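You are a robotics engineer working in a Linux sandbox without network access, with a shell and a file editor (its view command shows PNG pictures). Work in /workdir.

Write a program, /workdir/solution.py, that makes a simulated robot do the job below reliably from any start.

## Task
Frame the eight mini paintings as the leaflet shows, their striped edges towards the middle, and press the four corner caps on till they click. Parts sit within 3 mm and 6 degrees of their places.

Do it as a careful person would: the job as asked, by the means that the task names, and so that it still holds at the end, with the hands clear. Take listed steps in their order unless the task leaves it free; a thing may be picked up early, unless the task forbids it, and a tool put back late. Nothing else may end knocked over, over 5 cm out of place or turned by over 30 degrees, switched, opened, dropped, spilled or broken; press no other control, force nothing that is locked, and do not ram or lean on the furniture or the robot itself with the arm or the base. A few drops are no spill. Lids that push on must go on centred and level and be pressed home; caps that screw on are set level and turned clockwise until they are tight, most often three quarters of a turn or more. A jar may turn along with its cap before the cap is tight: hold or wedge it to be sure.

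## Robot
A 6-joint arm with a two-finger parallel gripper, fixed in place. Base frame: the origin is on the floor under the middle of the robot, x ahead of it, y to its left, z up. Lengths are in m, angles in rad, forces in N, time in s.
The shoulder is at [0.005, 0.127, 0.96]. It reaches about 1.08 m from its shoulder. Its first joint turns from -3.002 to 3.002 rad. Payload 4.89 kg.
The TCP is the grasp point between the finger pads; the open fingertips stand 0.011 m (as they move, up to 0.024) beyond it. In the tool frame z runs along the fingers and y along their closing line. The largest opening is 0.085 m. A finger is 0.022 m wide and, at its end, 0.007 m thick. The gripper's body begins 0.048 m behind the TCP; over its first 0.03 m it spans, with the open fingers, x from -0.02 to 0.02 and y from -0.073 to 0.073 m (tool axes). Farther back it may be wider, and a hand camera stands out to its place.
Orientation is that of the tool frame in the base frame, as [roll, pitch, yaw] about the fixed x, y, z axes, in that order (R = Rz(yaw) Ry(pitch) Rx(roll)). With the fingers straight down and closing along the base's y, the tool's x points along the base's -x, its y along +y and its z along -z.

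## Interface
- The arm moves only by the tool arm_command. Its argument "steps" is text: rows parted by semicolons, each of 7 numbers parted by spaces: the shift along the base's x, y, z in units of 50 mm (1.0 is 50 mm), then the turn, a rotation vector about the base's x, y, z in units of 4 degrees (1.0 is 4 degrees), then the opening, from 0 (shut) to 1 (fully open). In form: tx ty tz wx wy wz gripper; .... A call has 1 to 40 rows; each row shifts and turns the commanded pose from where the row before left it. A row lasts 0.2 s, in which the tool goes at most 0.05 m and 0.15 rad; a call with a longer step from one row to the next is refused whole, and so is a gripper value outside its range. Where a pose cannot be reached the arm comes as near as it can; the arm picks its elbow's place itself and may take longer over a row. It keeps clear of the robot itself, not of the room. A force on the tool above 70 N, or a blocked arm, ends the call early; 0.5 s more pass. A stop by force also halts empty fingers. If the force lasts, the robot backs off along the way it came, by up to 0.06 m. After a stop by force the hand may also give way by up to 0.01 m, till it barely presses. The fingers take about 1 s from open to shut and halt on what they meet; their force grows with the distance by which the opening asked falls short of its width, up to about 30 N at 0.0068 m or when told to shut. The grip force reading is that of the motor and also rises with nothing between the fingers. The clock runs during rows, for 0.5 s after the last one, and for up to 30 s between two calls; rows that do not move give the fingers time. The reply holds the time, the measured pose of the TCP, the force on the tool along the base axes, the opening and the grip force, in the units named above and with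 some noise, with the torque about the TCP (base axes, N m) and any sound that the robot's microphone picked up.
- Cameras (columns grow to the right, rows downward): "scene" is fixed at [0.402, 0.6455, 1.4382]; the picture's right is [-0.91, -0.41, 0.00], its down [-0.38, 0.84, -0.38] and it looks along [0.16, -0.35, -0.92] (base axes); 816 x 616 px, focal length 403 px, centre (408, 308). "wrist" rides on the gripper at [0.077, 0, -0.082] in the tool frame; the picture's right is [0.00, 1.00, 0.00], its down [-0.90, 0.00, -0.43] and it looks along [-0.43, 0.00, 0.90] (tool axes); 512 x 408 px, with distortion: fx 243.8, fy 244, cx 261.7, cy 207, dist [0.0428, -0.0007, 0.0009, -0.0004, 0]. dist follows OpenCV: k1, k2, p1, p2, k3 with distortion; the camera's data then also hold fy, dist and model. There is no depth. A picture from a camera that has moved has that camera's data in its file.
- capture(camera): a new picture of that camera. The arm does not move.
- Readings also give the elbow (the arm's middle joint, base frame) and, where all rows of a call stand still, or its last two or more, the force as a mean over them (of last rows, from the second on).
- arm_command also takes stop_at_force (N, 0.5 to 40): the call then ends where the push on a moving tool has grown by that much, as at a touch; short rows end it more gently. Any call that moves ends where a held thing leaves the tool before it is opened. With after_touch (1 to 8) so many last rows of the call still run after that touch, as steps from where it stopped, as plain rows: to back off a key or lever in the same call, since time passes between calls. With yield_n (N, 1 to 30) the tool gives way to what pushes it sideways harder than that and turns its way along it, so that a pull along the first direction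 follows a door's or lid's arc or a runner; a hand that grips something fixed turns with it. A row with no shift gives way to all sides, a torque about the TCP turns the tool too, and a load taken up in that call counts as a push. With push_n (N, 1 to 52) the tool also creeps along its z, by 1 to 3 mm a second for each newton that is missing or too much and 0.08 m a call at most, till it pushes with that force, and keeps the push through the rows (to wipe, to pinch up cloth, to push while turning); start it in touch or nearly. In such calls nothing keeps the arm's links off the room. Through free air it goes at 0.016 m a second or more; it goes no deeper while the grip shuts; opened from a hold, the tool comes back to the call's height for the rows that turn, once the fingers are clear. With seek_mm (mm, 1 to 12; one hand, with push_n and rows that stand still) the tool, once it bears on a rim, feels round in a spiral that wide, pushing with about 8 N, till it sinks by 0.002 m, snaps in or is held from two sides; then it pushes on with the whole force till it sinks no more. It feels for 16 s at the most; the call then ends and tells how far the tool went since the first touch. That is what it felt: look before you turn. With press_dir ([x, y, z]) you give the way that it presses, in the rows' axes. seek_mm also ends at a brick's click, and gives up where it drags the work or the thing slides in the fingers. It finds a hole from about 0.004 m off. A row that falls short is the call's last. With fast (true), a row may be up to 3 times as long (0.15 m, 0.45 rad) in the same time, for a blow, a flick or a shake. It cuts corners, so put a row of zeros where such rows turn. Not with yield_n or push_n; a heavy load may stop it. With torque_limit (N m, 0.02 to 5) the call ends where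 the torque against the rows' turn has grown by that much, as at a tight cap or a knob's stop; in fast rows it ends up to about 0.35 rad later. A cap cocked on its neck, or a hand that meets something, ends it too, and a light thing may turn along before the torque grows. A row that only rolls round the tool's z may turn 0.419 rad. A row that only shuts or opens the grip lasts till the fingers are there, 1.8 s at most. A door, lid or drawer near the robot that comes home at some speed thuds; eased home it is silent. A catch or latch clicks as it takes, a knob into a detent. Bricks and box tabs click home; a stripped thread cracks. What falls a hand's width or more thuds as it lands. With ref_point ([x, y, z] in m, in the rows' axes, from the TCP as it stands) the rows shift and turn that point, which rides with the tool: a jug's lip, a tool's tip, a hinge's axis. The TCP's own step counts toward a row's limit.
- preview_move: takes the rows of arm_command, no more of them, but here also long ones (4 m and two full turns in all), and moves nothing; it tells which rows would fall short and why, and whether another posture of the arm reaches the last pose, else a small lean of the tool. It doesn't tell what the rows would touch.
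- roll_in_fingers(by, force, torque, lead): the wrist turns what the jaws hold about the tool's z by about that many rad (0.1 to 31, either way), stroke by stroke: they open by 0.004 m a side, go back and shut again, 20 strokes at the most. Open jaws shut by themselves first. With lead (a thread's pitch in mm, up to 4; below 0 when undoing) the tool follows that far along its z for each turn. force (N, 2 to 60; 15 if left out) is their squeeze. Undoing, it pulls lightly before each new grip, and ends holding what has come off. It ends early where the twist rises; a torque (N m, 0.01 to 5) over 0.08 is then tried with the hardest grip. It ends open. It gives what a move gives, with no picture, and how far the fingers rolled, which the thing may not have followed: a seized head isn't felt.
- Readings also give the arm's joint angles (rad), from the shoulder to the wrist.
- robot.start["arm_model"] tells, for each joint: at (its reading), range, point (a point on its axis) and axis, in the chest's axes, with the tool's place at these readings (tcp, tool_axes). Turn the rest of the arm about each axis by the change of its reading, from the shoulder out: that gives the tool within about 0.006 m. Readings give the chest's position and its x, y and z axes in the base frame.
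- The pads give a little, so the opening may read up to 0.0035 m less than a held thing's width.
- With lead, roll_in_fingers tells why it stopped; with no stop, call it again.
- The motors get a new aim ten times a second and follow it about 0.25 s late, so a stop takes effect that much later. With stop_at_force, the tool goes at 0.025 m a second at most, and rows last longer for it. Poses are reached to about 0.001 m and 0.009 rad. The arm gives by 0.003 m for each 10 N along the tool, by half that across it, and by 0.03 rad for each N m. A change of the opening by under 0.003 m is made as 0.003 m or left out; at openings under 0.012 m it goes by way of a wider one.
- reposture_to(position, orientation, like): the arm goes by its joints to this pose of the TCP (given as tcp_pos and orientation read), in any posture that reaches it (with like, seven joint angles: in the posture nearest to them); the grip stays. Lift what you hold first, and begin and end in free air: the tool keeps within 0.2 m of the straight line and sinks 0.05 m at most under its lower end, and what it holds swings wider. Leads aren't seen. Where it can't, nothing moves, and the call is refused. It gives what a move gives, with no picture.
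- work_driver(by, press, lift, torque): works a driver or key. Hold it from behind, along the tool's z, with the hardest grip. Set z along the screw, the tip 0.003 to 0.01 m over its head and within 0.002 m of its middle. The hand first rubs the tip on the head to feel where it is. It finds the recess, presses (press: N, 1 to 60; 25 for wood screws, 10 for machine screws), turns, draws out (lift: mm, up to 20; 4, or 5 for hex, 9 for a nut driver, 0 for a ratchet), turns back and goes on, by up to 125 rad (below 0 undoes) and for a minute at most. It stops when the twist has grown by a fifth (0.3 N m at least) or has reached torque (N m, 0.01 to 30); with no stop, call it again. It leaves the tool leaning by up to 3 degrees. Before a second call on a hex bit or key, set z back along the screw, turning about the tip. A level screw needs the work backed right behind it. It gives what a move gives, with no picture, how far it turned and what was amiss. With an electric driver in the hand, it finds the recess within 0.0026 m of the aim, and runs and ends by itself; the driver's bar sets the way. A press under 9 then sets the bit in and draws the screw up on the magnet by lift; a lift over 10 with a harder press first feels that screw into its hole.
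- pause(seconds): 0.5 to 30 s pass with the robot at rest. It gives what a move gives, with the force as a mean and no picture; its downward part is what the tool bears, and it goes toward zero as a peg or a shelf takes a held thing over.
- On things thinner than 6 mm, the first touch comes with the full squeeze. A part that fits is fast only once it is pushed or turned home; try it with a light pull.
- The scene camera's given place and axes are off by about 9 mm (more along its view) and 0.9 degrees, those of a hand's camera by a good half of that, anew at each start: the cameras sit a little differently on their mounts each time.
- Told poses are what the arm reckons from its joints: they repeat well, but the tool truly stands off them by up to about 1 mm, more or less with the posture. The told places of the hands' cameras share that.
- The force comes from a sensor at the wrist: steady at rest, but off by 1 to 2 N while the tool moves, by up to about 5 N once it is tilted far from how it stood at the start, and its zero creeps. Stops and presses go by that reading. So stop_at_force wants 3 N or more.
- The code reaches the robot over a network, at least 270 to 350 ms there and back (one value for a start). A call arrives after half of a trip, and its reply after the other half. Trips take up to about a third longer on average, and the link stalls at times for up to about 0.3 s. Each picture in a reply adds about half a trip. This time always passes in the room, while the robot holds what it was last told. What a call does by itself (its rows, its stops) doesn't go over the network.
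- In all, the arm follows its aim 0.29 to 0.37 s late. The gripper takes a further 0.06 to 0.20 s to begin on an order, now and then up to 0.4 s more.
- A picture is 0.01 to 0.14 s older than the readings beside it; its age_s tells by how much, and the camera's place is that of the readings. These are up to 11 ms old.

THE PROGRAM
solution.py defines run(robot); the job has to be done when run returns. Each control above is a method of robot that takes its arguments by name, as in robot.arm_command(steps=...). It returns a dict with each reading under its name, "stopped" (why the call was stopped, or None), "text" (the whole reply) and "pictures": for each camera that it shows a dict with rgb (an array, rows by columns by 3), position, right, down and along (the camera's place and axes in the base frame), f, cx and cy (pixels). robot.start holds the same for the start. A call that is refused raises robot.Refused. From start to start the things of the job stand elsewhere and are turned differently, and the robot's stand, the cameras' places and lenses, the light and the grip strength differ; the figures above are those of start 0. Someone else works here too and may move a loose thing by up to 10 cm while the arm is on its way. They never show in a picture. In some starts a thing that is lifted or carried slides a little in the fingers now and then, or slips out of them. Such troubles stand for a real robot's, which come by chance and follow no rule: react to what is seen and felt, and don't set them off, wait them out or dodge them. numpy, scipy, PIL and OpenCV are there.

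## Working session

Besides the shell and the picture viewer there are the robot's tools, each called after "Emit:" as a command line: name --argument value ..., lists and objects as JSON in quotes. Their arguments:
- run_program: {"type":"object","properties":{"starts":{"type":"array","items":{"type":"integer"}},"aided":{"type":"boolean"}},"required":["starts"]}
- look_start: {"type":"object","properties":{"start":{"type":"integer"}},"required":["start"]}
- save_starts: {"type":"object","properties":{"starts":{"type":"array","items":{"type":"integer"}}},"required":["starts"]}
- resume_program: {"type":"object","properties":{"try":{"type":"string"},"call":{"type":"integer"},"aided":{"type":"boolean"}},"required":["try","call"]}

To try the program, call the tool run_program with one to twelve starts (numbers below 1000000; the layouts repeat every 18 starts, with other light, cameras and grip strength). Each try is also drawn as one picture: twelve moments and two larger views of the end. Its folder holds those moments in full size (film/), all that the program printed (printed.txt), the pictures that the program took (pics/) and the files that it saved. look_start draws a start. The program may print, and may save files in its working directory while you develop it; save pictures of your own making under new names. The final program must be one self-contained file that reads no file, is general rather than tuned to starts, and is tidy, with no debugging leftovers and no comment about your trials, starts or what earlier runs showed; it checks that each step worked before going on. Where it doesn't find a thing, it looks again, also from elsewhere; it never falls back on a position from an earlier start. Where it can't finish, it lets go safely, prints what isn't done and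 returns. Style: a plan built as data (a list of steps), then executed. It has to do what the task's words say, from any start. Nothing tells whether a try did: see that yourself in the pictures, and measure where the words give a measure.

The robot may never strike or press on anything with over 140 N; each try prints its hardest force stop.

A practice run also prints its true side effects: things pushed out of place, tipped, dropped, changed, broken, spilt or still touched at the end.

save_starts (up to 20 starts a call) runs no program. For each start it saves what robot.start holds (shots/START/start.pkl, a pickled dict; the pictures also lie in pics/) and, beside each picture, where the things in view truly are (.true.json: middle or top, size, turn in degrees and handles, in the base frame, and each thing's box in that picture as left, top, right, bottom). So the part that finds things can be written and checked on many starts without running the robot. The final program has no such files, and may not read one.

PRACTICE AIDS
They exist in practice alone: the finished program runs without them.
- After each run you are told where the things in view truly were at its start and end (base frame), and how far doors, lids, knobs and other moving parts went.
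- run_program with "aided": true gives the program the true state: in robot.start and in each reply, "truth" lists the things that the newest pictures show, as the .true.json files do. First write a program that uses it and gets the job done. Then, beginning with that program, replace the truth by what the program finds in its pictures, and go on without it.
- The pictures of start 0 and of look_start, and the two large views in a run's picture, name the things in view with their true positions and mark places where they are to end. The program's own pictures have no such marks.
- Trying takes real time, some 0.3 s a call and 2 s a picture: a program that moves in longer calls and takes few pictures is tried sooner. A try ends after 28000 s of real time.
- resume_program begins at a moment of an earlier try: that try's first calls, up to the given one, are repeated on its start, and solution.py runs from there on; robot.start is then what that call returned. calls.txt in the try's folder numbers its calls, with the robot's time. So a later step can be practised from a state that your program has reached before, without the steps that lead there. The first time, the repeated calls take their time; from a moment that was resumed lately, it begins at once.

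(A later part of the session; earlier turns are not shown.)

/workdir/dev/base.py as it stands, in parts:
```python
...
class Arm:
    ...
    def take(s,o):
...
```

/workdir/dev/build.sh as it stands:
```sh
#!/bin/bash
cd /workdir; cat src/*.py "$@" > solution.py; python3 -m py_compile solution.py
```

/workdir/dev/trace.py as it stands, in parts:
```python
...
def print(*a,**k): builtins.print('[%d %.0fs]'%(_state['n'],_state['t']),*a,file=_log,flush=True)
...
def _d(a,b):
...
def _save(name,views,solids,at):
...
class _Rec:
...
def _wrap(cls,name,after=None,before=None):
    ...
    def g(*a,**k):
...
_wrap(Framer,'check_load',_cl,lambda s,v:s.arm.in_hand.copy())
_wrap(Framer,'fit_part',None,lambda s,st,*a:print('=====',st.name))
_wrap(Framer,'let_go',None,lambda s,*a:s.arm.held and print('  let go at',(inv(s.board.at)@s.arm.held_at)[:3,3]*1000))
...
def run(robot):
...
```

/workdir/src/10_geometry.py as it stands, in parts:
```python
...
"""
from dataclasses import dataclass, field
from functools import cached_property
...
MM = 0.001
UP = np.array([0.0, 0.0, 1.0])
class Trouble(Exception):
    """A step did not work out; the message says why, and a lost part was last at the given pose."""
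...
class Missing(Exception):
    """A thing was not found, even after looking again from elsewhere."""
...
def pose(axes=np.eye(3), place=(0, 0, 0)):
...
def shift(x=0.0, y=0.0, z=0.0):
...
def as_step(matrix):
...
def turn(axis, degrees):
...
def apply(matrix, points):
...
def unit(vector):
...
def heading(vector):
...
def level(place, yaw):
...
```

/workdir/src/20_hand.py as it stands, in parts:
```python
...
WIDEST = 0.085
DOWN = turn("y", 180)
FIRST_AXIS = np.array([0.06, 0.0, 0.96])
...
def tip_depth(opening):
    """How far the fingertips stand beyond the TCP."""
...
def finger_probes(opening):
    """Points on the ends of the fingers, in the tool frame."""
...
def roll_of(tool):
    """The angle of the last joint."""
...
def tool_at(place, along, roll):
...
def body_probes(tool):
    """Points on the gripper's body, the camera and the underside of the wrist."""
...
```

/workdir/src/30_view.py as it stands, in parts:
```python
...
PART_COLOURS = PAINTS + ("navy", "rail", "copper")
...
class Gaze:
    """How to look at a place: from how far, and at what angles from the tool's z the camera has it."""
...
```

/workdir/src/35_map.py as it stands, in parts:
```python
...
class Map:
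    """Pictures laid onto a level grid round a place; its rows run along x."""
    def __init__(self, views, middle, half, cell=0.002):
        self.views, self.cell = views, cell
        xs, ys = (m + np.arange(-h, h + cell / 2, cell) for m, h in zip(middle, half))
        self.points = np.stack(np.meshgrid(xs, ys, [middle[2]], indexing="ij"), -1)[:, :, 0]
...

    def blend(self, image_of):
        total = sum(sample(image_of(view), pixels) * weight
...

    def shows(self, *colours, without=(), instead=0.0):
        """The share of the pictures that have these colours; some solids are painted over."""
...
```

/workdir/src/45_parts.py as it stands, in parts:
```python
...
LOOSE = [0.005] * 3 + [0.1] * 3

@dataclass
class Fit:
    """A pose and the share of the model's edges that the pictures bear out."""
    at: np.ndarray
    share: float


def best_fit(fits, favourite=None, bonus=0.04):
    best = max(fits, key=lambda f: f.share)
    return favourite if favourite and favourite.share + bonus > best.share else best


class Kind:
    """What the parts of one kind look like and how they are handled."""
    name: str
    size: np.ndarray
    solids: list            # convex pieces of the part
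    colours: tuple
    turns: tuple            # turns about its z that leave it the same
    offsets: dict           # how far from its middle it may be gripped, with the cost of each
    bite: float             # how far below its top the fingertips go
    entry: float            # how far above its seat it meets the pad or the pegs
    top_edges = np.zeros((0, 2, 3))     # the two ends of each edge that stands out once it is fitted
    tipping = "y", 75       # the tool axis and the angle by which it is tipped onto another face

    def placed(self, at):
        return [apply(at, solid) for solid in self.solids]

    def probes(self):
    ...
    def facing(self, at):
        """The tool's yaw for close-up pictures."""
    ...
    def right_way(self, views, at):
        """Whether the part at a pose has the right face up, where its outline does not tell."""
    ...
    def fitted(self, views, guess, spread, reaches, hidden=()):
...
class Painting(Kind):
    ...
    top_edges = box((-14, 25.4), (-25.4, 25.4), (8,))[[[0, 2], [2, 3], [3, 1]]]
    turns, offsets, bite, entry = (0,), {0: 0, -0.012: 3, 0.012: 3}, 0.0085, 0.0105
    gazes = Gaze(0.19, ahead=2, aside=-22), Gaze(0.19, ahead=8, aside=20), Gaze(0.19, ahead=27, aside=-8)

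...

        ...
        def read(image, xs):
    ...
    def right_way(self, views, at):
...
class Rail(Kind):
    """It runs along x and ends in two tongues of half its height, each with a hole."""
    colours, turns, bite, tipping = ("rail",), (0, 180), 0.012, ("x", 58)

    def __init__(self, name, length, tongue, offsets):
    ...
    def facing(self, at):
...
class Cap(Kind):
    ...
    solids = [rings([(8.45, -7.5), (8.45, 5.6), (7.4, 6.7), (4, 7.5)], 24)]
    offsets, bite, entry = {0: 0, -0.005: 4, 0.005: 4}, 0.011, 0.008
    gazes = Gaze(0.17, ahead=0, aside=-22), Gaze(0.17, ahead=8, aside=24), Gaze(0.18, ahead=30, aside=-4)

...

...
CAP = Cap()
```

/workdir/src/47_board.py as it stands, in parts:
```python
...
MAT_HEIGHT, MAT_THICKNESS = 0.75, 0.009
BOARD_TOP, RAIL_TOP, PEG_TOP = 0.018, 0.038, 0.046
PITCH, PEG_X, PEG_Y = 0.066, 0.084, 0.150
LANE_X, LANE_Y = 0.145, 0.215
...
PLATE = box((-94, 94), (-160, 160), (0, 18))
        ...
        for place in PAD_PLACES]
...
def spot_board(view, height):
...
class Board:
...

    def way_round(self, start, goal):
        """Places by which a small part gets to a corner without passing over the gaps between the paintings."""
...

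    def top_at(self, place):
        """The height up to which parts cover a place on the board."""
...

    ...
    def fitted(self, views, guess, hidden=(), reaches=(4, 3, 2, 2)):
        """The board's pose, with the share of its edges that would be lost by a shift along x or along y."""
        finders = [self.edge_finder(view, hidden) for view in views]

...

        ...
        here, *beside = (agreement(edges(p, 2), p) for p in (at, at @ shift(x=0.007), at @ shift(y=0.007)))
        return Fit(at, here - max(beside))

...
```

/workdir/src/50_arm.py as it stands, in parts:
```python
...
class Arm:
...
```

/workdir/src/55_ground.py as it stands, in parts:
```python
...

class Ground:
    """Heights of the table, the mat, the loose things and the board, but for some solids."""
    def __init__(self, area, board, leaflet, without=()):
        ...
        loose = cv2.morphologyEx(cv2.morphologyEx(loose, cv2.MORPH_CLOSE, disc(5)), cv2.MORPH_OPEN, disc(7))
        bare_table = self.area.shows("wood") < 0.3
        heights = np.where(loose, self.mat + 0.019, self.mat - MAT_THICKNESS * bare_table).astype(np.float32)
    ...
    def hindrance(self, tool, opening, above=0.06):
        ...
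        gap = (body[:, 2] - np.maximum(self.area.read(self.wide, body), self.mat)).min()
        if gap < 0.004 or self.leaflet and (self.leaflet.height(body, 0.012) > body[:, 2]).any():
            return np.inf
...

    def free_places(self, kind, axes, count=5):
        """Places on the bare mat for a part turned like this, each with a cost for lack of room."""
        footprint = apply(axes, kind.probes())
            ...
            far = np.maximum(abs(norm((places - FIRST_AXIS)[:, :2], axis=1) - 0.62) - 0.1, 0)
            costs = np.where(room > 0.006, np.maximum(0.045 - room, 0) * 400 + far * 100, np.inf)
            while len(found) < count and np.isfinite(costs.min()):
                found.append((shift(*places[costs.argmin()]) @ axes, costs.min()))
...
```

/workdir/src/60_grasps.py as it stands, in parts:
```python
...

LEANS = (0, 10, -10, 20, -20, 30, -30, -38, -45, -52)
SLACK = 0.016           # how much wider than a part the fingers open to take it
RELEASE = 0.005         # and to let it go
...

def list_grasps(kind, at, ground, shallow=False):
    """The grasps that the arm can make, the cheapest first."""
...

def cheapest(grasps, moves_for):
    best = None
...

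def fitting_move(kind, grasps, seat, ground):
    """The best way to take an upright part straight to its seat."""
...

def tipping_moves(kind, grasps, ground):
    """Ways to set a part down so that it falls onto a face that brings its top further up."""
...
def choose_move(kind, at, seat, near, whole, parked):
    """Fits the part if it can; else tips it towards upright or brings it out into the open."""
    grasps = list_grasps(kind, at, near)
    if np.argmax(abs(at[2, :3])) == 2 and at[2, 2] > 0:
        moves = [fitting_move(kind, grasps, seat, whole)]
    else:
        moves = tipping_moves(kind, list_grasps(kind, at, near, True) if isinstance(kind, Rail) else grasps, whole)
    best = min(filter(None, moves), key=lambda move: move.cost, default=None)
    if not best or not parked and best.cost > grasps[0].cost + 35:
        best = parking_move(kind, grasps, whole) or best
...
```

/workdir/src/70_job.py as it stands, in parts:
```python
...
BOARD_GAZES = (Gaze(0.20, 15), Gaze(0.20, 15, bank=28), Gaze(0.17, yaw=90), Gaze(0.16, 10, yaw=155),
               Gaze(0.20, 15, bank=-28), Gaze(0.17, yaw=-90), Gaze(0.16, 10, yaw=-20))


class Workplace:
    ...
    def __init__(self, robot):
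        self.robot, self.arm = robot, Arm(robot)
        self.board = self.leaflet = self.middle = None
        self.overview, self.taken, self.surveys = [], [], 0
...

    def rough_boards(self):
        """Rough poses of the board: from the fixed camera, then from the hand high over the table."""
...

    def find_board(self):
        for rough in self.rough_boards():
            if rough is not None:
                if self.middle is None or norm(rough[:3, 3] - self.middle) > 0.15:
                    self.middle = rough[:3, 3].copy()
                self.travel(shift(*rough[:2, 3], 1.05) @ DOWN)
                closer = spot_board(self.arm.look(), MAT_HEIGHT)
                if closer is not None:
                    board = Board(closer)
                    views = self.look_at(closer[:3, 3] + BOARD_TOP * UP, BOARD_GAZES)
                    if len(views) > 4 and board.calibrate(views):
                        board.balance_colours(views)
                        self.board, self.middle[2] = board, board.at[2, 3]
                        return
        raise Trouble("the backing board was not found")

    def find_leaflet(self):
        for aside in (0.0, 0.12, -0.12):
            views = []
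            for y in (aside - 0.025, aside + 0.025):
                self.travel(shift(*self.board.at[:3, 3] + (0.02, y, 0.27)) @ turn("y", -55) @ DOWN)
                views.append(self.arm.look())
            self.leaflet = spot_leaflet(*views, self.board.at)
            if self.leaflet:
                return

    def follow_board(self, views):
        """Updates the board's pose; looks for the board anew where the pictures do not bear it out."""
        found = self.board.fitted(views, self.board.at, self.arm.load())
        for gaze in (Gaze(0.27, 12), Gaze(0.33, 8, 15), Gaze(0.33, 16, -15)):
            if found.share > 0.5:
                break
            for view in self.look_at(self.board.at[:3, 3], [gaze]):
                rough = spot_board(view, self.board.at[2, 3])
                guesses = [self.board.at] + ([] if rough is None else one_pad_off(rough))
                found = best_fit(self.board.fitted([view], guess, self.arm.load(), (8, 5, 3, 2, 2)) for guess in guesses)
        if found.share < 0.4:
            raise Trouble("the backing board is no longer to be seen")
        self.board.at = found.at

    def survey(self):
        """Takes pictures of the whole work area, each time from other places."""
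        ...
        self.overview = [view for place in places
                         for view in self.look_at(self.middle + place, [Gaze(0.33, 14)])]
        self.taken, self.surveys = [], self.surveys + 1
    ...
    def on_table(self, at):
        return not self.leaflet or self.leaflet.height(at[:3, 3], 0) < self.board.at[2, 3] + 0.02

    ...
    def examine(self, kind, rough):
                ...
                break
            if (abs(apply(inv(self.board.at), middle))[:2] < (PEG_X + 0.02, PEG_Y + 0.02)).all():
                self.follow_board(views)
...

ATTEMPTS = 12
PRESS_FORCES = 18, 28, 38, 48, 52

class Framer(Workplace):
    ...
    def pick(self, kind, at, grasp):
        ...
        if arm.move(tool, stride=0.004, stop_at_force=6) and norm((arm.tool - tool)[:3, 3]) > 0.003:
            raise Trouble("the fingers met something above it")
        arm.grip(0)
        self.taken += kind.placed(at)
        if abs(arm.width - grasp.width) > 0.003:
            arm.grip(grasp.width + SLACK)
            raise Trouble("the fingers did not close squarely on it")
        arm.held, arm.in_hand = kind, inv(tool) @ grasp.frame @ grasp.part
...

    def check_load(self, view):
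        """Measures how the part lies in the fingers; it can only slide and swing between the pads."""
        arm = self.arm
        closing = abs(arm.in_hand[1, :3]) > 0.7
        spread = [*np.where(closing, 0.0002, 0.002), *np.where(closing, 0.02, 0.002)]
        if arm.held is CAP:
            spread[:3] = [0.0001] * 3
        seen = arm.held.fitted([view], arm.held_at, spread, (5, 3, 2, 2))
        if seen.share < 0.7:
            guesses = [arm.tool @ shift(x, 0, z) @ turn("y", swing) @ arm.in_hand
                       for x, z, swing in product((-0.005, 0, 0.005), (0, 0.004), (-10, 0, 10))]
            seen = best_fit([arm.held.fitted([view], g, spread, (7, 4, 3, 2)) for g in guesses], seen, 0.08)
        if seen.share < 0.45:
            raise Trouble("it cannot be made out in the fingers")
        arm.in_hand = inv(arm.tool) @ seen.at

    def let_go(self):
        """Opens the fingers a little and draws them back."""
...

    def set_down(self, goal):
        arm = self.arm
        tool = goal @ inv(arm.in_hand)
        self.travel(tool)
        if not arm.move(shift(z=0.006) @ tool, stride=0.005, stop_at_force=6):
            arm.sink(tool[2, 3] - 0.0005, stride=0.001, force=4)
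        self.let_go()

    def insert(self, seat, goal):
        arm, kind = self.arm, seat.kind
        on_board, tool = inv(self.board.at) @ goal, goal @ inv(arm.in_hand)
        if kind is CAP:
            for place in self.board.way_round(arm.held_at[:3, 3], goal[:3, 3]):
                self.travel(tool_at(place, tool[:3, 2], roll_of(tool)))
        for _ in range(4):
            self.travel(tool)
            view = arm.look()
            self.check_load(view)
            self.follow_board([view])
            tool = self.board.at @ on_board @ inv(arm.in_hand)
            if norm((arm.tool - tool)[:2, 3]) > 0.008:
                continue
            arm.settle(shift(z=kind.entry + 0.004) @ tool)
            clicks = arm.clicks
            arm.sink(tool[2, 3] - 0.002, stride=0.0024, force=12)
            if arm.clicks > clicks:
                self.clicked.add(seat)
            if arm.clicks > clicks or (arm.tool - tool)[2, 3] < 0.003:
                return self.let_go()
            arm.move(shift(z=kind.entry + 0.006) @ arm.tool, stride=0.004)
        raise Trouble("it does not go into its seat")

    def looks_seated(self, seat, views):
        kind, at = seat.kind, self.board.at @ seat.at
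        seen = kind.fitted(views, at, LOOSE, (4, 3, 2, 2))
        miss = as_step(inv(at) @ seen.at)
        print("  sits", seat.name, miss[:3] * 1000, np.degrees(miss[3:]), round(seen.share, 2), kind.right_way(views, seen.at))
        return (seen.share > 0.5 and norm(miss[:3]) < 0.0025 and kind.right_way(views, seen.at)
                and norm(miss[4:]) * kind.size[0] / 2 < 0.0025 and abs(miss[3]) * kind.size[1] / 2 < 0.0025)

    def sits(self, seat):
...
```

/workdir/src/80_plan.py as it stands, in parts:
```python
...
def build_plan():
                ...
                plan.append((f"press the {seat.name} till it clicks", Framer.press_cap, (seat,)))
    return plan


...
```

View /workdir/tmp/a.png

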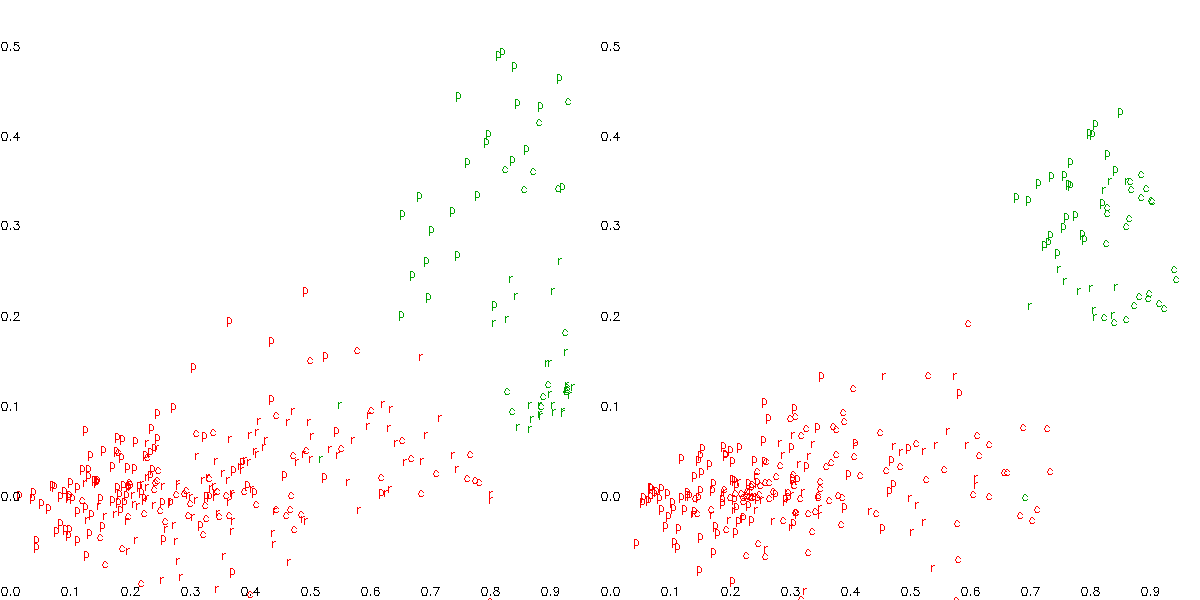

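```bash
cd /workdir && cp -r src tmp/src_before_feed && python3 - <<'EOF'
import re
def sub(f,a,b,n=1):
    s=open(f).read(); assert s.count(a)>=1,(f,a); open(f,'w').write(s.replace(a,b) if n==0 else s.replace(a,b,n))
def between(f,start,end,new):
    s=open(f).read(); i=s.index(start); j=s.index(end,i) if end else len(s); open(f,'w').write(s[:i]+new+s[j:])

# ---- map
sub('src/35_map.py','''        self.views, self.cell = views, cell
''','''        self.views, self.middle, self.half, self.cell = views, middle, half, cell
''')
sub('src/35_map.py','''    def blend(self, image_of):''','''    def raised(self, height):
        return Map(self.views, self.middle + height * UP, self.half, self.cell)

    def blend(self, image_of):''')

# ---- parts
f='src/45_parts.py'
sub(f,'''    entry: float            # how far above its seat it meets the pad or the pegs
''','''    carry: float            # how far above the mat it is carried
    entry: float            # how far above its seat it meets the pad or the pegs
    guided = 0.0068         # from this far above its seat it slides home by itself
''')
sub(f,'''    turns, offsets, bite, entry = (0,), {0: 0, -0.012: 3, 0.012: 3}, 0.0085, 0.0105
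''','''    turns, offsets = (0,), {0: 0, -0.012: 3, 0.012: 3}
    bite, carry, entry = 0.013, 0.04, 0.0105
''')
sub(f,'''    colours, turns, bite, tipping = ("rail",), (0, 180), 0.012, ("x", 58)
''','''    colours, turns, tipping = ("rail",), (0, 180), ("x", 58)
    bite, carry = 0.016, 0.055
''')
sub(f,'''    offsets, bite, entry = {0: 0, -0.005: 4, 0.005: 4}, 0.011, 0.008
''','''    offsets = {0: 0, -0.004: 2, 0.004: 2, -0.008: 4, 0.008: 4}
    bite, carry, entry, guided = 0.0125, 0.028, 0.008, 0.0042
''')

# ---- board
f='src/47_board.py'
between(f,'    def way_round(','    def top_at(','''    def approach(self, seat, start):
        """Places by which a part comes near its seat, ending where the camera has the pad or the pegs in view.

        A cap goes round the outside, since it could not be got out of the gaps between the paintings.
        """
        (x, y, _), goal = apply(inv(self.at), start), seat.at[:3, 3]
        lane = np.sign(goal[1]) * LANE_Y
        way = [(LANE_X, -lane, goal[2]), (LANE_X, lane, goal[2]), (goal[0], lane, goal[2])]
        if isinstance(seat.kind, Rail):
            way = [goal - 0.025 * unit(goal * [1, 1, 0])]
        elif seat.kind is not CAP or self.lies_under(start, 0.01):
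            way = [goal]
        elif y / lane > 0.8:
            way = way[2:]
        elif x > LANE_X:
            way = way[1:]
        return apply(self.at, np.array(way) * [1, 1, 0])

    def lies_under(self, points, margin):
        return (abs(apply(inv(self.at), points)) < PLATE.max(0) + margin)[..., :2].all(-1)

    def skyline(self, points):
        """How high the board with its parts and pegs stands at or near each point."""
        x, y, _ = abs(apply(inv(self.at), points)).T
        tops = [solid[:, 2].max() - self.at[2, 3] for solid in self.parts()] + [PADS[0][:, 2].max()]
        return np.where(np.hypot(x - PEG_X, y - PEG_Y) < 0.025, max(PEG_TOP, *tops),
                        self.lies_under(points, 0.02) * min(max(tops), RAIL_TOP))

''')
sub(f,'''        """The board's pose, with the share of its edges that would be lost by a shift along x or along y."""''',
'''        """The board's pose; edges that would be lost by a shift along x or along y count twice in its share."""''')
sub(f,'Fit(at, here - max(beside))','Fit(at, 2 * here - max(beside))')

# ---- ground
f='src/55_ground.py'
between(f,'class Ground:','        bare_table','''@dataclass
class Surroundings:
    """What the hand keeps away from: the leaflet, the room beyond the work, poses where it met something."""
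    middle: np.ndarray = field(default_factory=lambda: np.array([0.6, 0.25, MAT_HEIGHT]))
    leaflet: Leaflet = None
    bumps: list = field(default_factory=list)

    def height(self, points, margin):
        return self.leaflet.height(points, margin) if self.leaflet else 0.0

    def admit(self, body):
        offsets = body - self.middle
        return not ((self.height(body, 0.012) > body[:, 2]) | (offsets[:, 0] > 0.6) | (abs(offsets[:, 1]) > 0.68)).any()

    def bumps_near(self, tool):
        return sum(norm((tool - bump)[:3, 3]) < 0.007 and abs(tool[:3, 1] @ bump[:3, 1]) > 0.93 for bump in self.bumps)


class Ground:
    """Heights of the table, the mat, the loose things and the board, but for some solids."""

    def __init__(self, area, board, around, without=()):
        self.area, self.around, self.mat = area, around, board.at[2, 3]
        wood = area.shows("wood", without=without, instead=1.0) > 0.5
        loose = (area.raised(0.008).shows(*PART_COLOURS, without=without) > 0.5).astype(np.uint8)
        loose = cv2.morphologyEx(cv2.morphologyEx(loose, cv2.MORPH_CLOSE, disc(3)), cv2.MORPH_OPEN, disc(5))
''')
between(f,'        if gap < 0.004 or self.leaflet','    def free_places','''        if gap < 0.004 or not self.around.admit(body):
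            return np.inf
        heights = np.maximum(self.area.read(self.near, fingers), self.around.height(fingers, 0.003))
        overlap = np.maximum(heights - fingers[:, 2], 0) / MM
        return 1.5 * overlap.max() + 3 * overlap.mean() + max(0.03 - gap, 0) / MM / 2 + 20 * self.around.bumps_near(tool)

''')
sub(f,'''    def free_places(self, kind, axes, count=5):
        """Places on the bare mat for a part turned like this, each with a cost for lack of room."""''','''    def free_places(self, kind, axes, start, count=5):
        """Places on the bare mat for a part turned like this, each with a cost for lack of room and a long way."""''')
sub(f,'''            costs = np.where(room > 0.006, np.maximum(0.045 - room, 0) * 400 + far * 100, np.inf)
''','''            costs = 400 * np.maximum(0.045 - room, 0) + 100 * far + 30 * norm(places - start, axis=1)
            costs[room < 0.006] = np.inf
''')

# ---- grasps
f='src/60_grasps.py'
between(f,'def list_grasps(','def cheapest(','''def list_grasps(kind, at, ground, bites):
    """The grasps that the arm can make, the cheapest first."""
    grasps = []
    for frame, width, height, part in grip_frames(kind, at):
        for lean, skew in product(LEANS, SKEWS):
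            hand = turn("x", skew) @ turn("y", -lean) @ DOWN @ shift(z=-tip_depth(width))
            deepest = height - 0.0022 + apply(hand, finger_probes(width + SLACK * bool(skew)))[:, 2].min()
            for offset, bite in product(kind.offsets, {min(max(bite, 0.35 * height), deepest) for bite in bites}):
                tool = frame @ shift(offset, 0, height / 2 - bite) @ hand
                cost = kind.offsets[offset] + abs(lean) / 4 + abs(skew) + max(kind.bite - bite, 0) / MM
                if kind is CAP:
                    x, _, z = apply(inv(tool), at[:3, 3])
                    cost += 5 * max(0.004 - min(tip_depth(width) - z, 0.011 - abs(x)), 0) / MM
                cost += ground.hindrance(tool, width + SLACK)
                if np.isfinite(cost):
                    grasps.append(Grasp(tool, frame @ turn("x", skew), inv(frame) @ part, width, cost,
                                        square=not skew and abs(lean) <= 20 and kind.offsets[offset] < 20))
    return sorted(grasps, key=lambda grasp: grasp.cost)


''')
sub(f,'''LEANS = (0, 10, -10, 20, -20, 30, -30, -38, -45, -52)
''','''LEANS, SKEWS = (0, 10, -10, 20, -20, 30, -30, -38, -45, -52), (0, 12, -12, 24, -24)
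SHALLOW_BITE = 0.007
LOWEST_TIPS = 0.026     # deeper in the gaps between the paintings the fingers have no room to open
''')
between(f,'def fitting_move(','def tipping_moves(','''def release_pose(tool, width, mat):
    """The tool's pose for a part in its seat, raised till the fingers have room to open."""
    return shift(z=max(mat + LOWEST_TIPS - apply(tool, UP * tip_depth(width))[2], 0)) @ tool


def fitting_move(kind, grasps, seat, ground):
    """The best way to take an upright part straight to its seat."""
    def moves_for(grasp):
        for twist in kind.turns:
            goal = seat @ turn("z", twist)
            tool = release_pose(tool_for(grasp, goal), grasp.width, ground.mat)
            yield Move(grasp, goal, grasp.cost + ground.hindrance(tool, grasp.width + RELEASE), final=True)

    return cheapest([g for g in grasps if g.square and g.part[2, 2] > 0.9], moves_for)


def parking_move(kind, grasps, ground, tip=np.eye(4)):
    """The best way to set a part down on the bare mat, tipped as given, where it is easy to take again."""
    places = {}

    def moves_for(grasp):
        for yaw in range(0, 360, 20):
            axes = turn("z", yaw) @ tip @ grasp.part
            extent = tuple(abs(grasp.part[:3, :3]).round() @ kind.size), yaw
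            if extent not in places:
                places[extent] = ground.free_places(kind, axes, grasp.frame[:3, 3])
            for place, cost in places[extent]:
                goal = pose(axes[:3, :3], place[:3, 3])
                taken_again = level(place[:3, 3], yaw) @ inv(grasp.frame) @ grasp.tool
                top_away = unit((place[:3, 3] - FIRST_AXIS) * [1, 1, 0]) @ goal[:3, 2]
                cost += min(ground.hindrance(taken_again, grasp.width + SLACK), 25) + 4 * (1 + top_away)
                yield Move(grasp, goal, grasp.cost + cost + ground.hindrance(tool_for(grasp, goal), grasp.width + RELEASE))

    return cheapest(grasps, moves_for)


''')
sub(f,'    grasps = list_grasps(kind, at, near)\n','    grasps = list_grasps(kind, at, near, (kind.bite, SHALLOW_BITE))\n')
sub(f,'''    else:
        moves = tipping_moves(kind, list_grasps(kind, at, near, True) if isinstance(kind, Rail) else grasps, whole)
''','''    elif isinstance(kind, Rail):
        moves = tipping_moves(kind, list_grasps(kind, at, near, (SHALLOW_BITE,)), whole)
    else:
        moves = tipping_moves(kind, grasps, whole)
''')
sub('src/55_ground.py','''        return 1.5 * overlap.max() + 3 * overlap.mean() + max(0.03 - gap, 0) / MM / 2 + 20 * self.around.bumps_near(tool)
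''','''        return (1.5 * overlap.max() + 3 * overlap.mean() + max(0.03 - gap, 0) / MM / 2
                + 20 * self.around.bumps_near(tool) + abs(roll_of(tool)) / 90)
''')

# ---- job
f='src/70_job.py'
between(f,'        self.board = self.leaflet','    def rough_boards(','''        self.board, self.around = None, Surroundings()
        self.overview, self.taken, self.surveys = [], [], 0

    def work_area(self, views, height=0.0):
        return Map(views, self.around.middle + (0.08, 0, height), (0.32, 0.64))

    def ground(self, views, without):
        return Ground(self.work_area(views), self.board, self.around, without)

    def lift_needed(self, tool):
        """How far a tool pose has to rise to be clear of everything; a part is carried no higher than need be."""
        arm, mat = self.arm, self.around.middle[2]
        body = body_probes(tool)
        ends = apply(tool, np.vstack([finger_probes(arm.width), apply(arm.in_hand, arm.held.probes()) if arm.held
                                      else finger_probes(arm.opening)]))
        clearance = np.maximum(self.board.skyline(ends) + 0.013, arm.held.carry) if arm.held else CRUISE
        return max(0.0, *((np.maximum(mat + height, self.around.height(points, 0.02)) - points[:, 2]).max()
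                          for points, height in ((body, CRUISE), (ends, clearance))))

    def travel(self, goal):
        """Goes up and across to the goal, or to the lowest clear pose above it."""
        start, stride = self.arm.tool, 0.024 if self.arm.held is CAP else 0.036
        count = int(norm((goal - start)[:3, 3]) / stride + abs(roll_of(goal) - roll_of(start)) / 15) + 1
        way = [between(start, goal, k / count) for k in range(count + 1)]
        lifts = np.array([self.lift_needed(tool) for tool in way])
        lifts[1:-1] = np.max([lifts[:-2], lifts[1:-1], lifts[2:]], 0)
        way = [between(tool, shift(z=lift) @ tool, 1) for tool, lift in zip(way, lifts)]
        if self.arm.move(*way[:1] * (2 if lifts[0] else 0), *way[1:], rests=1):
            raise Trouble(f"the arm was stopped on its way: {self.arm.stopped}")

    def look_at(self, target, gazes, yaw=0.0):
        """A picture for each of the gazes that the arm can take."""
        if not self.arm.held:
            self.arm.opening = WIDEST
        views = []
        for gaze in gazes:
            for tool in self.arm.viewpoints(target, gaze, yaw):
                if self.around.admit(body_probes(tool)) and not self.lift_needed(tool):
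                    self.travel(tool)
                    views.append(self.arm.look())
                    break
        return views

''')
between(f,'    def find_board(','    def survey(','''    def find_board(self):
        """Finds the board and calibrates the wrist camera on it; the work lies round where it is first seen."""
        first = None
        for rough in self.rough_boards():
            if rough is None:
                continue
            if first is None or norm(rough[:3, 3] - first) > 0.15:
                first = self.around.middle = rough[:3, 3].copy()
            self.travel(shift(*rough[:2, 3], 1.05) @ DOWN)
            closer = spot_board(self.arm.look(), MAT_HEIGHT)
            if closer is None:
                continue
            board = Board(closer)
            views = self.look_at(closer[:3, 3] + BOARD_TOP * UP, BOARD_GAZES)
            if len(views) > 4 and board.calibrate(views):
                board.balance_colours(views)
                self.board, self.around.middle[2] = board, board.at[2, 3]
                return
        raise Missing("the backing board was not found")

    def find_leaflet(self):
        for aside in (0.0, 0.12, -0.12):
            views = []
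            for y in (aside - 0.025, aside + 0.025):
                self.travel(shift(*self.board.at[:3, 3] + (0.02, y, 0.27)) @ turn("y", -55) @ DOWN)
                views.append(self.arm.look())
            self.around.leaflet = spot_leaflet(*views, self.board.at)
            if self.around.leaflet:
                return

    def follow_board(self, views):
        """Updates the board's pose; looks for the board anew where the pictures do not bear it out."""
        board, load = self.board, self.arm.load
        fits = [board.fitted(views, board.at, load())] if views else [Fit(board.at, 0)]
        for gaze in SEARCH_GAZES:
            if best_fit(fits).share > 0.8:
                break
            for view in self.look_at(board.at[:3, 3], [gaze]):
                rough = spot_board(view, board.at[2, 3])
                guesses = [board.at] + ([] if rough is None else one_pad_off(rough))
                fits += [board.fitted([view], guess, load(), reaches)
                         for guess in guesses for reaches in ((3, 2, 2), (8, 5, 3, 2, 2))]
        if best_fit(fits).share < 0.6:
            raise Trouble("the backing board is no longer to be seen")
        board.at = best_fit(fits).at

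''')
sub(f,'''Gaze(0.17, yaw=-90), Gaze(0.16, 10, yaw=-20))
''','''Gaze(0.17, yaw=-90), Gaze(0.16, 10, yaw=-20))
SEARCH_GAZES = Gaze(0.20, 4), Gaze(0.27, 12), Gaze(0.33, 8, 15), Gaze(0.33, 16, -15)
''')
sub(f,'self.look_at(self.middle + place,','self.look_at(self.around.middle + place,')
sub(f,'''        return not self.leaflet or self.leaflet.height(at[:3, 3], 0) < self.board.at[2, 3] + 0.02''','''        return self.around.height(at[:3, 3], 0) < self.board.at[2, 3] + 0.02''')
sub(f,'''            if (abs(apply(inv(self.board.at), middle))[:2] < (PEG_X + 0.02, PEG_Y + 0.02)).all():''','''            if self.board.lies_under(middle, 0.01):''')
sub(f,'''ATTEMPTS = 12
''','''ATTEMPTS = 14
FEELING = [(radius * MM, bearing) for radius in (1.8, 3.2) for bearing in (0, 60, -60, -120, 180, 120)]
''')
sub(f,'''            raise Trouble("the fingers met something above it")
''','''            self.around.bumps.append(tool)
            raise Trouble("the fingers met something above it")
''')
sub(f,'''            arm.grip(grasp.width + SLACK)
''','''            self.around.bumps.append(tool)
            arm.grip(grasp.width + SLACK)
''')
between(f,'    def check_load(','    def let_go(','''    def check_load(self, view):
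        """Measures how the part lies in the fingers; it can only slide and swing between the pads."""
        arm = self.arm
        closing = abs(arm.in_hand[1, :3]) > 0.7
        spread = [*np.where(closing, 0.0002, 0.002), *np.where(closing, 0.02, 0.002)]
        slides = product((-0.005, 0, 0.005), (0, 0.004), (-10, 0, 10))
        if arm.held is CAP:
            spread, slides = [0, 0, 0.002, 0, 0, 0], [(0, 0.004, 0), (0, 0.008, 0)]
        seen = arm.held.fitted([view], arm.held_at, spread, (5, 3, 2, 2))
        if seen.share < 0.7:
            guesses = [arm.tool @ shift(x, 0, z) @ turn("y", swing) @ arm.in_hand for x, z, swing in slides]
            seen = best_fit([arm.held.fitted([view], guess, spread, (7, 4, 3, 2)) for guess in guesses], seen, 0.08)
        if seen.share > 0.4:
            arm.in_hand = inv(arm.tool) @ seen.at

''')
between(f,'    def set_down(',None,'''    def set_down(self, goal):
        arm = self.arm
        tool = goal @ inv(arm.in_hand)
        self.travel(tool)
        if not arm.move(shift(z=0.008) @ tool, stride=0.005, stop_at_force=6):
            arm.sink(tool[2, 3] - 0.0005, stride=0.001, force=4)
        self.let_go()

    def off_seat(self, seat):
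        """How far the held part's corners are beside and above their places, and its pose when seated."""
        kind, at = seat.kind, self.arm.held_at
        goal = min((self.board.at @ seat.at @ turn("z", twist) for twist in kind.turns), key=lambda g: norm(g - at))
        misses = apply(at - goal, np.zeros((1, 3)) if kind is CAP else kind.probes())
        return norm(misses[:, :2], axis=1).max(), misses[:, 2].max(), goal

    def line_up(self, seat, twisted):
        """Brings the held part exactly over its pose on the board."""
        arm, board = self.arm, self.board

        def aim():
            return board.at @ twisted @ inv(arm.in_hand)

        for place in board.approach(seat, arm.held_at[:3, 3]):
            self.travel(tool_at(place + (aim() - board.at @ twisted)[:3, 3], aim()[:3, 2], roll_of(aim())))
        view = arm.look()
        self.check_load(view)
        self.follow_board([view])
        if norm((arm.tool - aim())[:2, 3]) > 0.008:
            self.travel(aim())
            self.check_load(arm.look())
        arm.settle(shift(z=seat.kind.entry + 0.006) @ aim())

    def feed_in(self, seat):
        """Lowers the held part; where it catches, it feels round under a light push. Tells whether it is in."""
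        arm, kind = self.arm, seat.kind
        tool = self.off_seat(seat)[2] @ inv(arm.in_hand)
        lowest = release_pose(tool, arm.width, self.board.at[2, 3])[2, 3]
        outward = heading((self.board.at @ seat.at - self.board.at)[:3, 3])
        if arm.sink(lowest, stride=0.0016, force=4.5):
            self.check_load(arm.look())
        for radius, bearing in FEELING:
            if self.off_seat(seat)[1] < kind.guided:
                return True
            aside = turn("z", outward + bearing)[:2, 0] * radius
            arm.move(shift(*aside, (arm.tool - tool)[2, 3]) @ tool, stride=0.0005, push_n=4)
        return self.off_seat(seat)[1] < kind.guided

    def insert(self, seat, goal):
        """Puts the held part in. One that is part way down its pegs is never pulled up, as it would jam."""
        arm, twisted, clicks = self.arm, inv(self.board.at) @ goal, self.arm.clicks

        def engaged():
            beside, above, _ = self.off_seat(seat)
            return beside < 0.005 and above < seat.kind.entry - 0.004

        for _ in range(3):
            if not engaged():
                self.line_up(seat, twisted)
            if self.feed_in(seat) or engaged():
                if arm.clicks > clicks:
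                    self.clicked.add(seat)
                return self.let_go()
            arm.move(shift(z=0.01) @ arm.tool, stride=0.003)
        raise Trouble("it does not go into its seat")

    def looks_seated(self, seat, views):
        kind, at = seat.kind, self.board.at @ seat.at
        seen = kind.fitted(views, at, LOOSE, (4, 3, 2, 2))
        miss = as_step(inv(at) @ seen.at)
        worst = max(norm(miss[:3]), norm(miss[4:]) * kind.size[0] / 2, abs(miss[3]) * kind.size[1] / 2)
        return seen.share > 0.5 and worst < 0.0025 and kind.right_way(views, seen.at)

    def sits(self, seat):
        """Takes close-ups of a seat and notes whether its part lies in it."""
        kind, at = seat.kind, self.board.at @ seat.at
        if seat not in self.board.filled:
            self.board.filled.append(seat)
        for gazes in (kind.gazes[::2], kind.gazes[1:]):
            views = self.look_at((self.board.at @ seat.at)[:3, 3], gazes, kind.facing(at))
            self.follow_board(views)
            if views and self.looks_seated(seat, views):
                return True
        self.board.filled.remove(seat)
        return False

    def fit_part(self, seat, last_seen=None):
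        """Brings a loose part into a seat, if need be by way of the mat."""
        kind, parked = seat.kind, False
        for _ in range(ATTEMPTS):
            try:
                if last_seen is not None and norm((self.board.at @ seat.at - last_seen)[:2, 3]) < 0.01 and self.sits(seat):
                    return
                last_seen, views = self.locate(kind, last_seen, self.board.at @ seat.at)
                if self.looks_seated(seat, views):
                    last_seen = self.board.at @ seat.at
                    continue
                itself = kind.placed(last_seen)
                move = choose_move(kind, last_seen, self.board.at @ seat.at, self.ground(views, itself),
                                   self.ground(self.overview, self.taken + itself), parked)
                self.pick(kind, last_seen, move.grasp)
                if move.final:
                    self.insert(seat, move.goal)
                    last_seen = self.board.at @ seat.at
                else:
                    self.set_down(move.goal)
                    last_seen = move.goal
                parked = not move.final
            except Trouble as trouble:
                print(f"Trying the {seat.name} again: {trouble}.")
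                last_seen = self.empty_hand(last_seen) if trouble.lost_at is None else trouble.lost_at
        raise Trouble(f"the {seat.name} could not be fitted")

    def empty_hand(self, taken_from):
        """Puts a held part back, or else down where it is, and tells where it went."""
        for place in (taken_from, None):
            try:
                if self.arm.held:
                    here = self.arm.held_at
                    taken_from = shift(z=self.board.at[2, 3] - here[2, 3]) @ here if place is None else place
                    self.set_down(taken_from)
            except Trouble as trouble:
                taken_from = taken_from if trouble.lost_at is None else trouble.lost_at
        return taken_from

    def press_cap(self, seat):
        """Presses on a cap with the shut fingertips, harder and harder till it clicks."""
        arm = self.arm
        for _ in range(3):
            if seat in self.clicked:
                return
            top = (self.board.at @ seat.at)[:3, 3] + UP * (CAP.size[2] / 2 + tip_depth(0))
            arm.opening = 0.0
            self.travel(tool_at(top + 0.012 * UP, -UP, 0))
            arm.grip(0)
            clicks = arm.clicks
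            if arm.sink(top[2] - 0.003, stride=0.002, force=4) and arm.tool[2, 3] < top[2] + 0.005:
                for force in PRESS_FORCES:
                    if arm.clicks == clicks:
                        arm.run([], rests=5, push_n=force)
            arm.move(shift(z=0.03) @ arm.tool, stride=0.006)
            if arm.clicks > clicks:
                self.clicked.add(seat)
            else:
                self.fit_part(seat, self.board.at @ seat.at)
        if seat not in self.clicked:
            raise Trouble(f"the {seat.name} does not click")

    def check_parts(self, seats):
        """Looks over parts that were fitted earlier and puts back any that has left its seat."""
        views = self.look_at(self.board.at[:3, 3], (Gaze(0.24, 8, -14), Gaze(0.24, 14, 14)))
        self.follow_board(views)
        for seat in seats:
            if not (views and self.looks_seated(seat, views)):
                self.fit_part(seat, self.board.at @ seat.at)

    def stand_clear(self):
        self.empty_hand(None)
        with suppress(Trouble):
            self.travel(tool_at(self.arm.tool[:3, 3] * [0.9, 0.9, 0] + 1.02 * UP, -UP, 0))
            self.arm.grip(WIDEST)
''')
sub('src/10_geometry.py','from dataclasses','from contextlib import suppress\nfrom dataclasses')
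sub('src/80_plan.py','''    return plan
''','''    return plan + [("check that the paintings still sit", Framer.check_parts, (PAINTING_SEATS,))]
''')
sub('dev/trace.py',"_wrap(Framer,'fit_part'","""def _ls(r,b,s,seat,v):
    f=_state['last'][0]; (r or f.share>.4 or len(v)==2) and print('  sits',seat.name,r,_d(s.board.at@seat.at,f.at),'share %.2f'%f.share,seat.kind.right_way(v,f.at))
    if not r and len(v)==2: _save('notsit',v,seat.kind.solids,f.at)
_wrap(Framer,'looks_seated',_ls)
_wrap(Framer,'feed_in',lambda r,b,s,seat:print('  fed',r,'calls',_state['n']-b,np.array(s.off_seat(seat)[:2])*1000),lambda *a:_state['n'])
_wrap(Framer,'fit_part'""")
EOF
dev/build.sh dev/trace.py && echo ok; cat tmp/t.py | head -40; ls tmp
```

```text
ok
exec(open('/workdir/dev/lib.py').read())
ims=[]; E=[]
for s in map(int,sys.argv[2:]):
  e,B,T=dataset(s); t0=time.time()
  for j in range(1,len(T)):
    t=T[j]; kind=Painting(NAMES[j-1]) if j<9 else CAP if j>12 else LONG_RAIL if j%2 else SHORT_RAIL
    vs=[load(f,e) for f in sorted(glob.glob(f'/workdir/data/{s}/t{j}_*.pkl'))]
    h=kind.size[0]/2+0.1
    c=[a for g in [vs]+[[v] for v in vs] for a in kind.spot(Map(g,[*t['centre'][:2],0.757],(h,h)),[]) if norm(a[:2,3]-t['centre'][:2])<0.025]
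    if not c: print(s,j,'none'); continue
    r=kind.levelled(vs,c[0]); f=kind.measure(vs,r); at=f.at
    d=(at[:3,3]-t['centre'])*1000; ti=angle_between(at[:3,2],UP)
    dy=wrap(heading(at[:3,0])-t['yaw']-(90 if j<5 else -90)) if j<9 else 0 if j>12 else wrap(heading(at[:3,0])-t['yaw'],180)
    E.append([*d,dy,ti-t['tilt'],f.share,(r[2,3]-t['centre'][2])*1000])
    if norm(d)>2.5 or abs(dy)>2.5 or abs(ti-t['tilt'])>4 or f.share<0.72:
        print(s,j,d,'yaw %.1f tilt %.1f/%d share %.2f'%(dy,ti,t['tilt'],f.share),E[-1][-1])
        ims+=[overlay(v,kind,at,200,f'{s}/{j}') for v in vs]
E=np.array(E); print(np.median(E,0),E.std(0),time.time()-t0)
if ims: mont(ims[:45],9,sys.argv[1])
a.png
a.txt
all.txt
b.png
b.txt
c.png
gw.npz
m0.png
m1.png
m2.png
m3.png
m4.png
pl.py
src_before_feed
t.py
t2.py
t3.py
t4.py
t5.py
t6.py
t7.py
```

```bash
cd /workdir && cat > dev/ed.py <<'EOF'
def sub(f,a,b,n=1):
    s=open(f).read(); assert s.count(a)>=1,(f,a); open(f,'w').write(s.replace(a,b) if n==0 else s.replace(a,b,n))
def between(f,start,end,new):
    s=open(f).read(); i=s.index(start); j=s.index(end,i) if end else len(s); open(f,'w').write(s[:i]+new+s[j:])
EOF
python3 - <<'EOF'
exec(open('dev/ed.py').read())
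sub('src/70_job.py','''                if self.looks_seated(seat, views):
                    last_seen = self.board.at @ seat.at
                    continue
''','''                if norm((self.board.at @ seat.at - last_seen)[:3, 3]) < 0.0025 and self.looks_seated(seat, views):
                    return self.board.filled.append(seat)
''')
EOF
dev/build.sh dev/trace.py && echo ok
```

```text
ok
```

Emit:
run_program --starts '[36,39,42,43]' --aided true

```text
start 36: the program ran to its end; ended at 1165 s after 579 calls; force stops 0; side effects: none; picture: runs/013_start36/film.png
truly, at the start (base frame, m): backing board middle [0.531, 0.354, 0.772], turned -91.0 degrees; mini painting middle [0.629, 0.083, 0.757], turned -23.0 degrees; mini painting middle [0.564, 0.688, 0.757], turned 89.0 degrees; mini painting middle [0.479, 0.577, 0.757], turned 134.0 degrees; mini painting middle [0.567, -0.005, 0.757], turned 4.0 degrees; mini painting middle [0.49, 0.066, 0.757], turned 177.0 degrees; mini painting middle [0.756, 0.718, 0.757], turned 146.0 degrees; mini painting middle [0.408, 0.111, 0.756], turned 116.0 degrees; mini painting middle [0.654, 0.773, 0.754], turned 4.0 degrees; long frame rail middle [0.668, 0.351, 0.759], turned -91.0 degrees; short frame rail middle [0.701, 0.626, 0.759], turned 168.0 degrees; long frame rail middle [0.72, 0.349, 0.759], turned -91.0 degrees; short frame rail middle [0.704, 0.055, 0.759], turned -91.0 degrees; corner cap middle [0.647, 0.562, 0.756], turned -51.0 degrees; corner cap middle [0.551, 0.61, 0.756], turned 141.0 degrees; corner cap middle [0.63, -0.052, 0.756], turned 137.0 degrees
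truly, at the end (base frame, m): backing board middle [0.538, 0.287, 0.772], turned -91.0 degrees; mini painting middle [0.573, 0.386, 0.775], turned -91.0 degrees; mini painting middle [0.572, 0.32, 0.775], turned -91.0 degrees; mini painting middle [0.57, 0.254, 0.775], turned -92.0 degrees; mini painting middle [0.569, 0.188, 0.775], turned -91.0 degrees; mini painting middle [0.507, 0.387, 0.775], turned -90.0 degrees; mini painting middle [0.506, 0.321, 0.775], turned -91.0 degrees; mini painting middle [0.505, 0.255, 0.775], turned -91.0 degrees; mini painting middle [0.503, 0.189, 0.775], turned -91.0 degrees; long frame rail middle [0.622, 0.286, 0.777], turned -91.0 degrees; short frame rail middle [0.541, 0.437, 0.777], turned 179.0 degrees; long frame rail middle [0.454, 0.288, 0.777], turned -91.0 degrees; short frame rail middle [0.536, 0.137, 0.777], turned -1.0 degrees; corner cap middle [0.625, 0.436, 0.795], turned -50.0 degrees; corner cap middle [0.457, 0.438, 0.795], turned 126.0 degrees; corner cap middle [0.452, 0.138, 0.795], turned 151.0 degrees

start 39: the program ran to its end; ended at 1305 s after 694 calls; force stops 0; side effects: none; picture: runs/013_start39/film.png
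truly, at the start (base frame, m): backing board middle [0.53, 0.315, 0.772], turned -90.0 degrees; mini painting middle [0.631, 0.098, 0.757], turned 165.0 degrees; mini painting middle [0.635, 0.622, 0.757], turned 92.0 degrees; mini painting middle [0.443, 0.541, 0.757], turned -64.0 degrees; mini painting middle [0.611, -0.102, 0.755], turned -5.0 degrees; mini painting middle [0.445, 0.04, 0.757], turned -152.0 degrees; mini painting middle [0.425, 0.664, 0.757], turned -55.0 degrees; mini painting middle [0.481, -0.071, 0.757], turned -104.0 degrees; mini painting middle [0.511, 0.721, 0.757], turned -160.0 degrees; long frame rail middle [0.667, 0.315, 0.759], turned -90.0 degrees; short frame rail middle [0.705, 0.637, 0.759], turned 83.0 degrees; long frame rail middle [0.719, 0.315, 0.759], turned -90.0 degrees; short frame rail middle [0.761, -0.047, 0.757], turned -64.0 degrees; corner cap middle [0.651, 0.724, 0.756], turned 118.0 degrees; corner cap middle [0.59, 0.718, 0.756], turned 131.0 degrees; corner cap middle [0.548, 0.0, 0.756], turned -101.0 degrees
truly, at the end (base frame, m): backing board middle [0.53, 0.315, 0.772], turned -90.0 degrees; mini painting middle [0.564, 0.415, 0.775], turned -90.0 degrees; mini painting middle [0.563, 0.348, 0.775], turned -90.0 degrees; mini painting middle [0.564, 0.282, 0.775], turned -90.0 degrees; mini painting middle [0.564, 0.217, 0.775], turned -90.0 degrees; mini painting middle [0.497, 0.414, 0.775], turned -90.0 degrees; mini painting middle [0.498, 0.348, 0.775], turned -90.0 degrees; mini painting middle [0.497, 0.282, 0.775], turned -90.0 degrees; mini painting middle [0.497, 0.216, 0.775], turned -90.0 degrees; long frame rail middle [0.446, 0.315, 0.777], turned -90.0 degrees; short frame rail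 middle [0.53, 0.465, 0.777], turned 0.0 degrees; long frame rail middle [0.614, 0.315, 0.777], turned 90.0 degrees; short frame rail middle [0.53, 0.165, 0.777], turned 0.0 degrees; corner cap middle [0.446, 0.465, 0.795], turned 103.0 degrees; corner cap middle [0.614, 0.465, 0.795], turned 116.0 degrees; corner cap middle [0.614, 0.165, 0.795], turned -85.0 degrees

start 42: the program ran to its end; ended at 1539 s after 828 calls; force stops 0; side effects: none; picture: runs/013_start42/film.png
truly, at the start (base frame, m): backing board middle [0.464, 0.348, 0.772], turned -80.0 degrees; mini painting middle [0.421, 0.131, 0.757], turned 0.0 degrees; mini painting middle [0.513, 0.692, 0.757], turned 104.0 degrees; mini painting middle [0.429, 0.66, 0.757], turned 23.0 degrees; mini painting middle [0.469, -0.046, 0.754], turned 20.0 degrees; mini painting middle [0.662, 0.09, 0.757], turned -70.0 degrees; mini painting middle [0.591, 0.64, 0.757], turned 22.0 degrees; mini painting middle [0.512, 0.084, 0.757], turned -117.0 degrees; mini painting middle [0.427, 0.757, 0.757], turned 122.0 degrees; long frame rail middle [0.616, 0.378, 0.759], turned -90.0 degrees; short frame rail middle [0.656, 0.673, 0.759], turned -90.0 degrees; long frame rail middle [0.668, 0.378, 0.759], turned -90.0 degrees; short frame rail middle [0.634, -0.025, 0.759], turned 13.0 degrees; corner cap middle [0.744, 0.51, 0.748], turned -75.0 degrees; corner cap middle [0.552, 0.774, 0.756], turned 29.0 degrees; corner cap middle [0.475, 0.012, 0.756], turned -162.0 degrees
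truly, at the end (base frame, m): backing board middle [0.466, 0.351, 0.772], turned -80.0 degrees; mini painting middle [0.482, 0.455, 0.775], turned -80.0 degrees; mini painting middle [0.493, 0.39, 0.775], turned -81.0 degrees; mini painting middle [0.503, 0.325, 0.775], turned -80.0 degrees; mini painting middle [0.516, 0.26, 0.775], turned -80.0 degrees; mini painting middle [0.415, 0.444, 0.775], turned -80.0 degrees; mini painting middle [0.427, 0.379, 0.775], turned -80.0 degrees; mini painting middle [0.439, 0.313, 0.775], turned -80.0 degrees; mini painting middle [0.451, 0.249, 0.775], turned -80.0 degrees; long frame rail middle [0.549, 0.366, 0.777], turned -80.0 degrees; short frame rail middle [0.44, 0.499, 0.777], turned -170.0 degrees; long frame rail middle [0.383, 0.337, 0.777], turned -80.0 degrees; short frame rail middle [0.492, 0.204, 0.777], turned 10.0 degrees; corner cap middle [0.523, 0.514, 0.795], turned 85.0 degrees; corner cap middle [0.357, 0.485, 0.795], turned 24.0 degrees; corner cap middle [0.409, 0.189, 0.795], turned -139.0 degrees

start 43: the program ran to its end; ended at 1084 s after 540 calls; force stops 0; side effects: none; picture: runs/013_start43/film.png
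truly, at the start (base frame, m): backing board middle [0.515, 0.264, 0.772], turned -89.0 degrees; mini painting middle [0.418, -0.021, 0.757], turned -91.0 degrees; mini painting middle [0.585, 0.678, 0.756], turned -121.0 degrees; mini painting middle [0.565, 0.588, 0.757], turned -138.0 degrees; mini painting middle [0.575, -0.157, 0.754], turned 89.0 degrees; mini painting middle [0.713, 0.023, 0.757], turned 28.0 degrees; mini painting middle [0.426, 0.627, 0.757], turned 58.0 degrees; mini painting middle [0.426, -0.151, 0.755], turned -175.0 degrees; mini painting middle [0.57, 0.481, 0.757], turned 57.0 degrees; long frame rail middle [0.652, 0.266, 0.759], turned -89.0 degrees; short frame rail middle [0.691, 0.561, 0.759], turned -89.0 degrees; long frame rail middle [0.704, 0.267, 0.759], turned -89.0 degrees; short frame rail middle [0.49, -0.074, 0.759], turned 93.0 degrees; corner cap middle [0.648, 0.629, 0.756], turned -138.0 degrees; corner cap middle [0.424, 0.452, 0.756], turned 136.0 degrees; corner cap middle [0.636, -0.027, 0.756], turned -101.0 degrees
truly, at the end (base frame, m): backing board middle [0.516, 0.265, 0.772], turned -89.0 degrees; mini painting middle [0.548, 0.364, 0.775], turned -89.0 degrees; mini painting middle [0.549, 0.298, 0.775], turned -89.0 degrees; mini painting middle [0.55, 0.232, 0.775], turned -89.0 degrees; mini painting middle [0.55, 0.166, 0.775], turned -89.0 degrees; mini painting middle [0.481, 0.363, 0.775], turned -90.0 degrees; mini painting middle [0.483, 0.297, 0.775], turned -89.0 degrees; mini painting middle [0.484, 0.231, 0.775], turned -89.0 degrees; mini painting middle [0.484, 0.165, 0.775], turned -90.0 degrees; long frame rail middle [0.6, 0.265, 0.777], turned -89.0 degrees; short frame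 rail middle [0.514, 0.415, 0.777], turned -179.0 degrees; long frame rail middle [0.432, 0.263, 0.777], turned -89.0 degrees; short frame rail middle [0.518, 0.114, 0.777], turned -179.0 degrees; corner cap middle [0.43, 0.413, 0.795], turned -156.0 degrees; corner cap middle [0.598, 0.416, 0.795], turned 107.0 degrees; corner cap middle [0.602, 0.116, 0.795], turned -85.0 degrees
```

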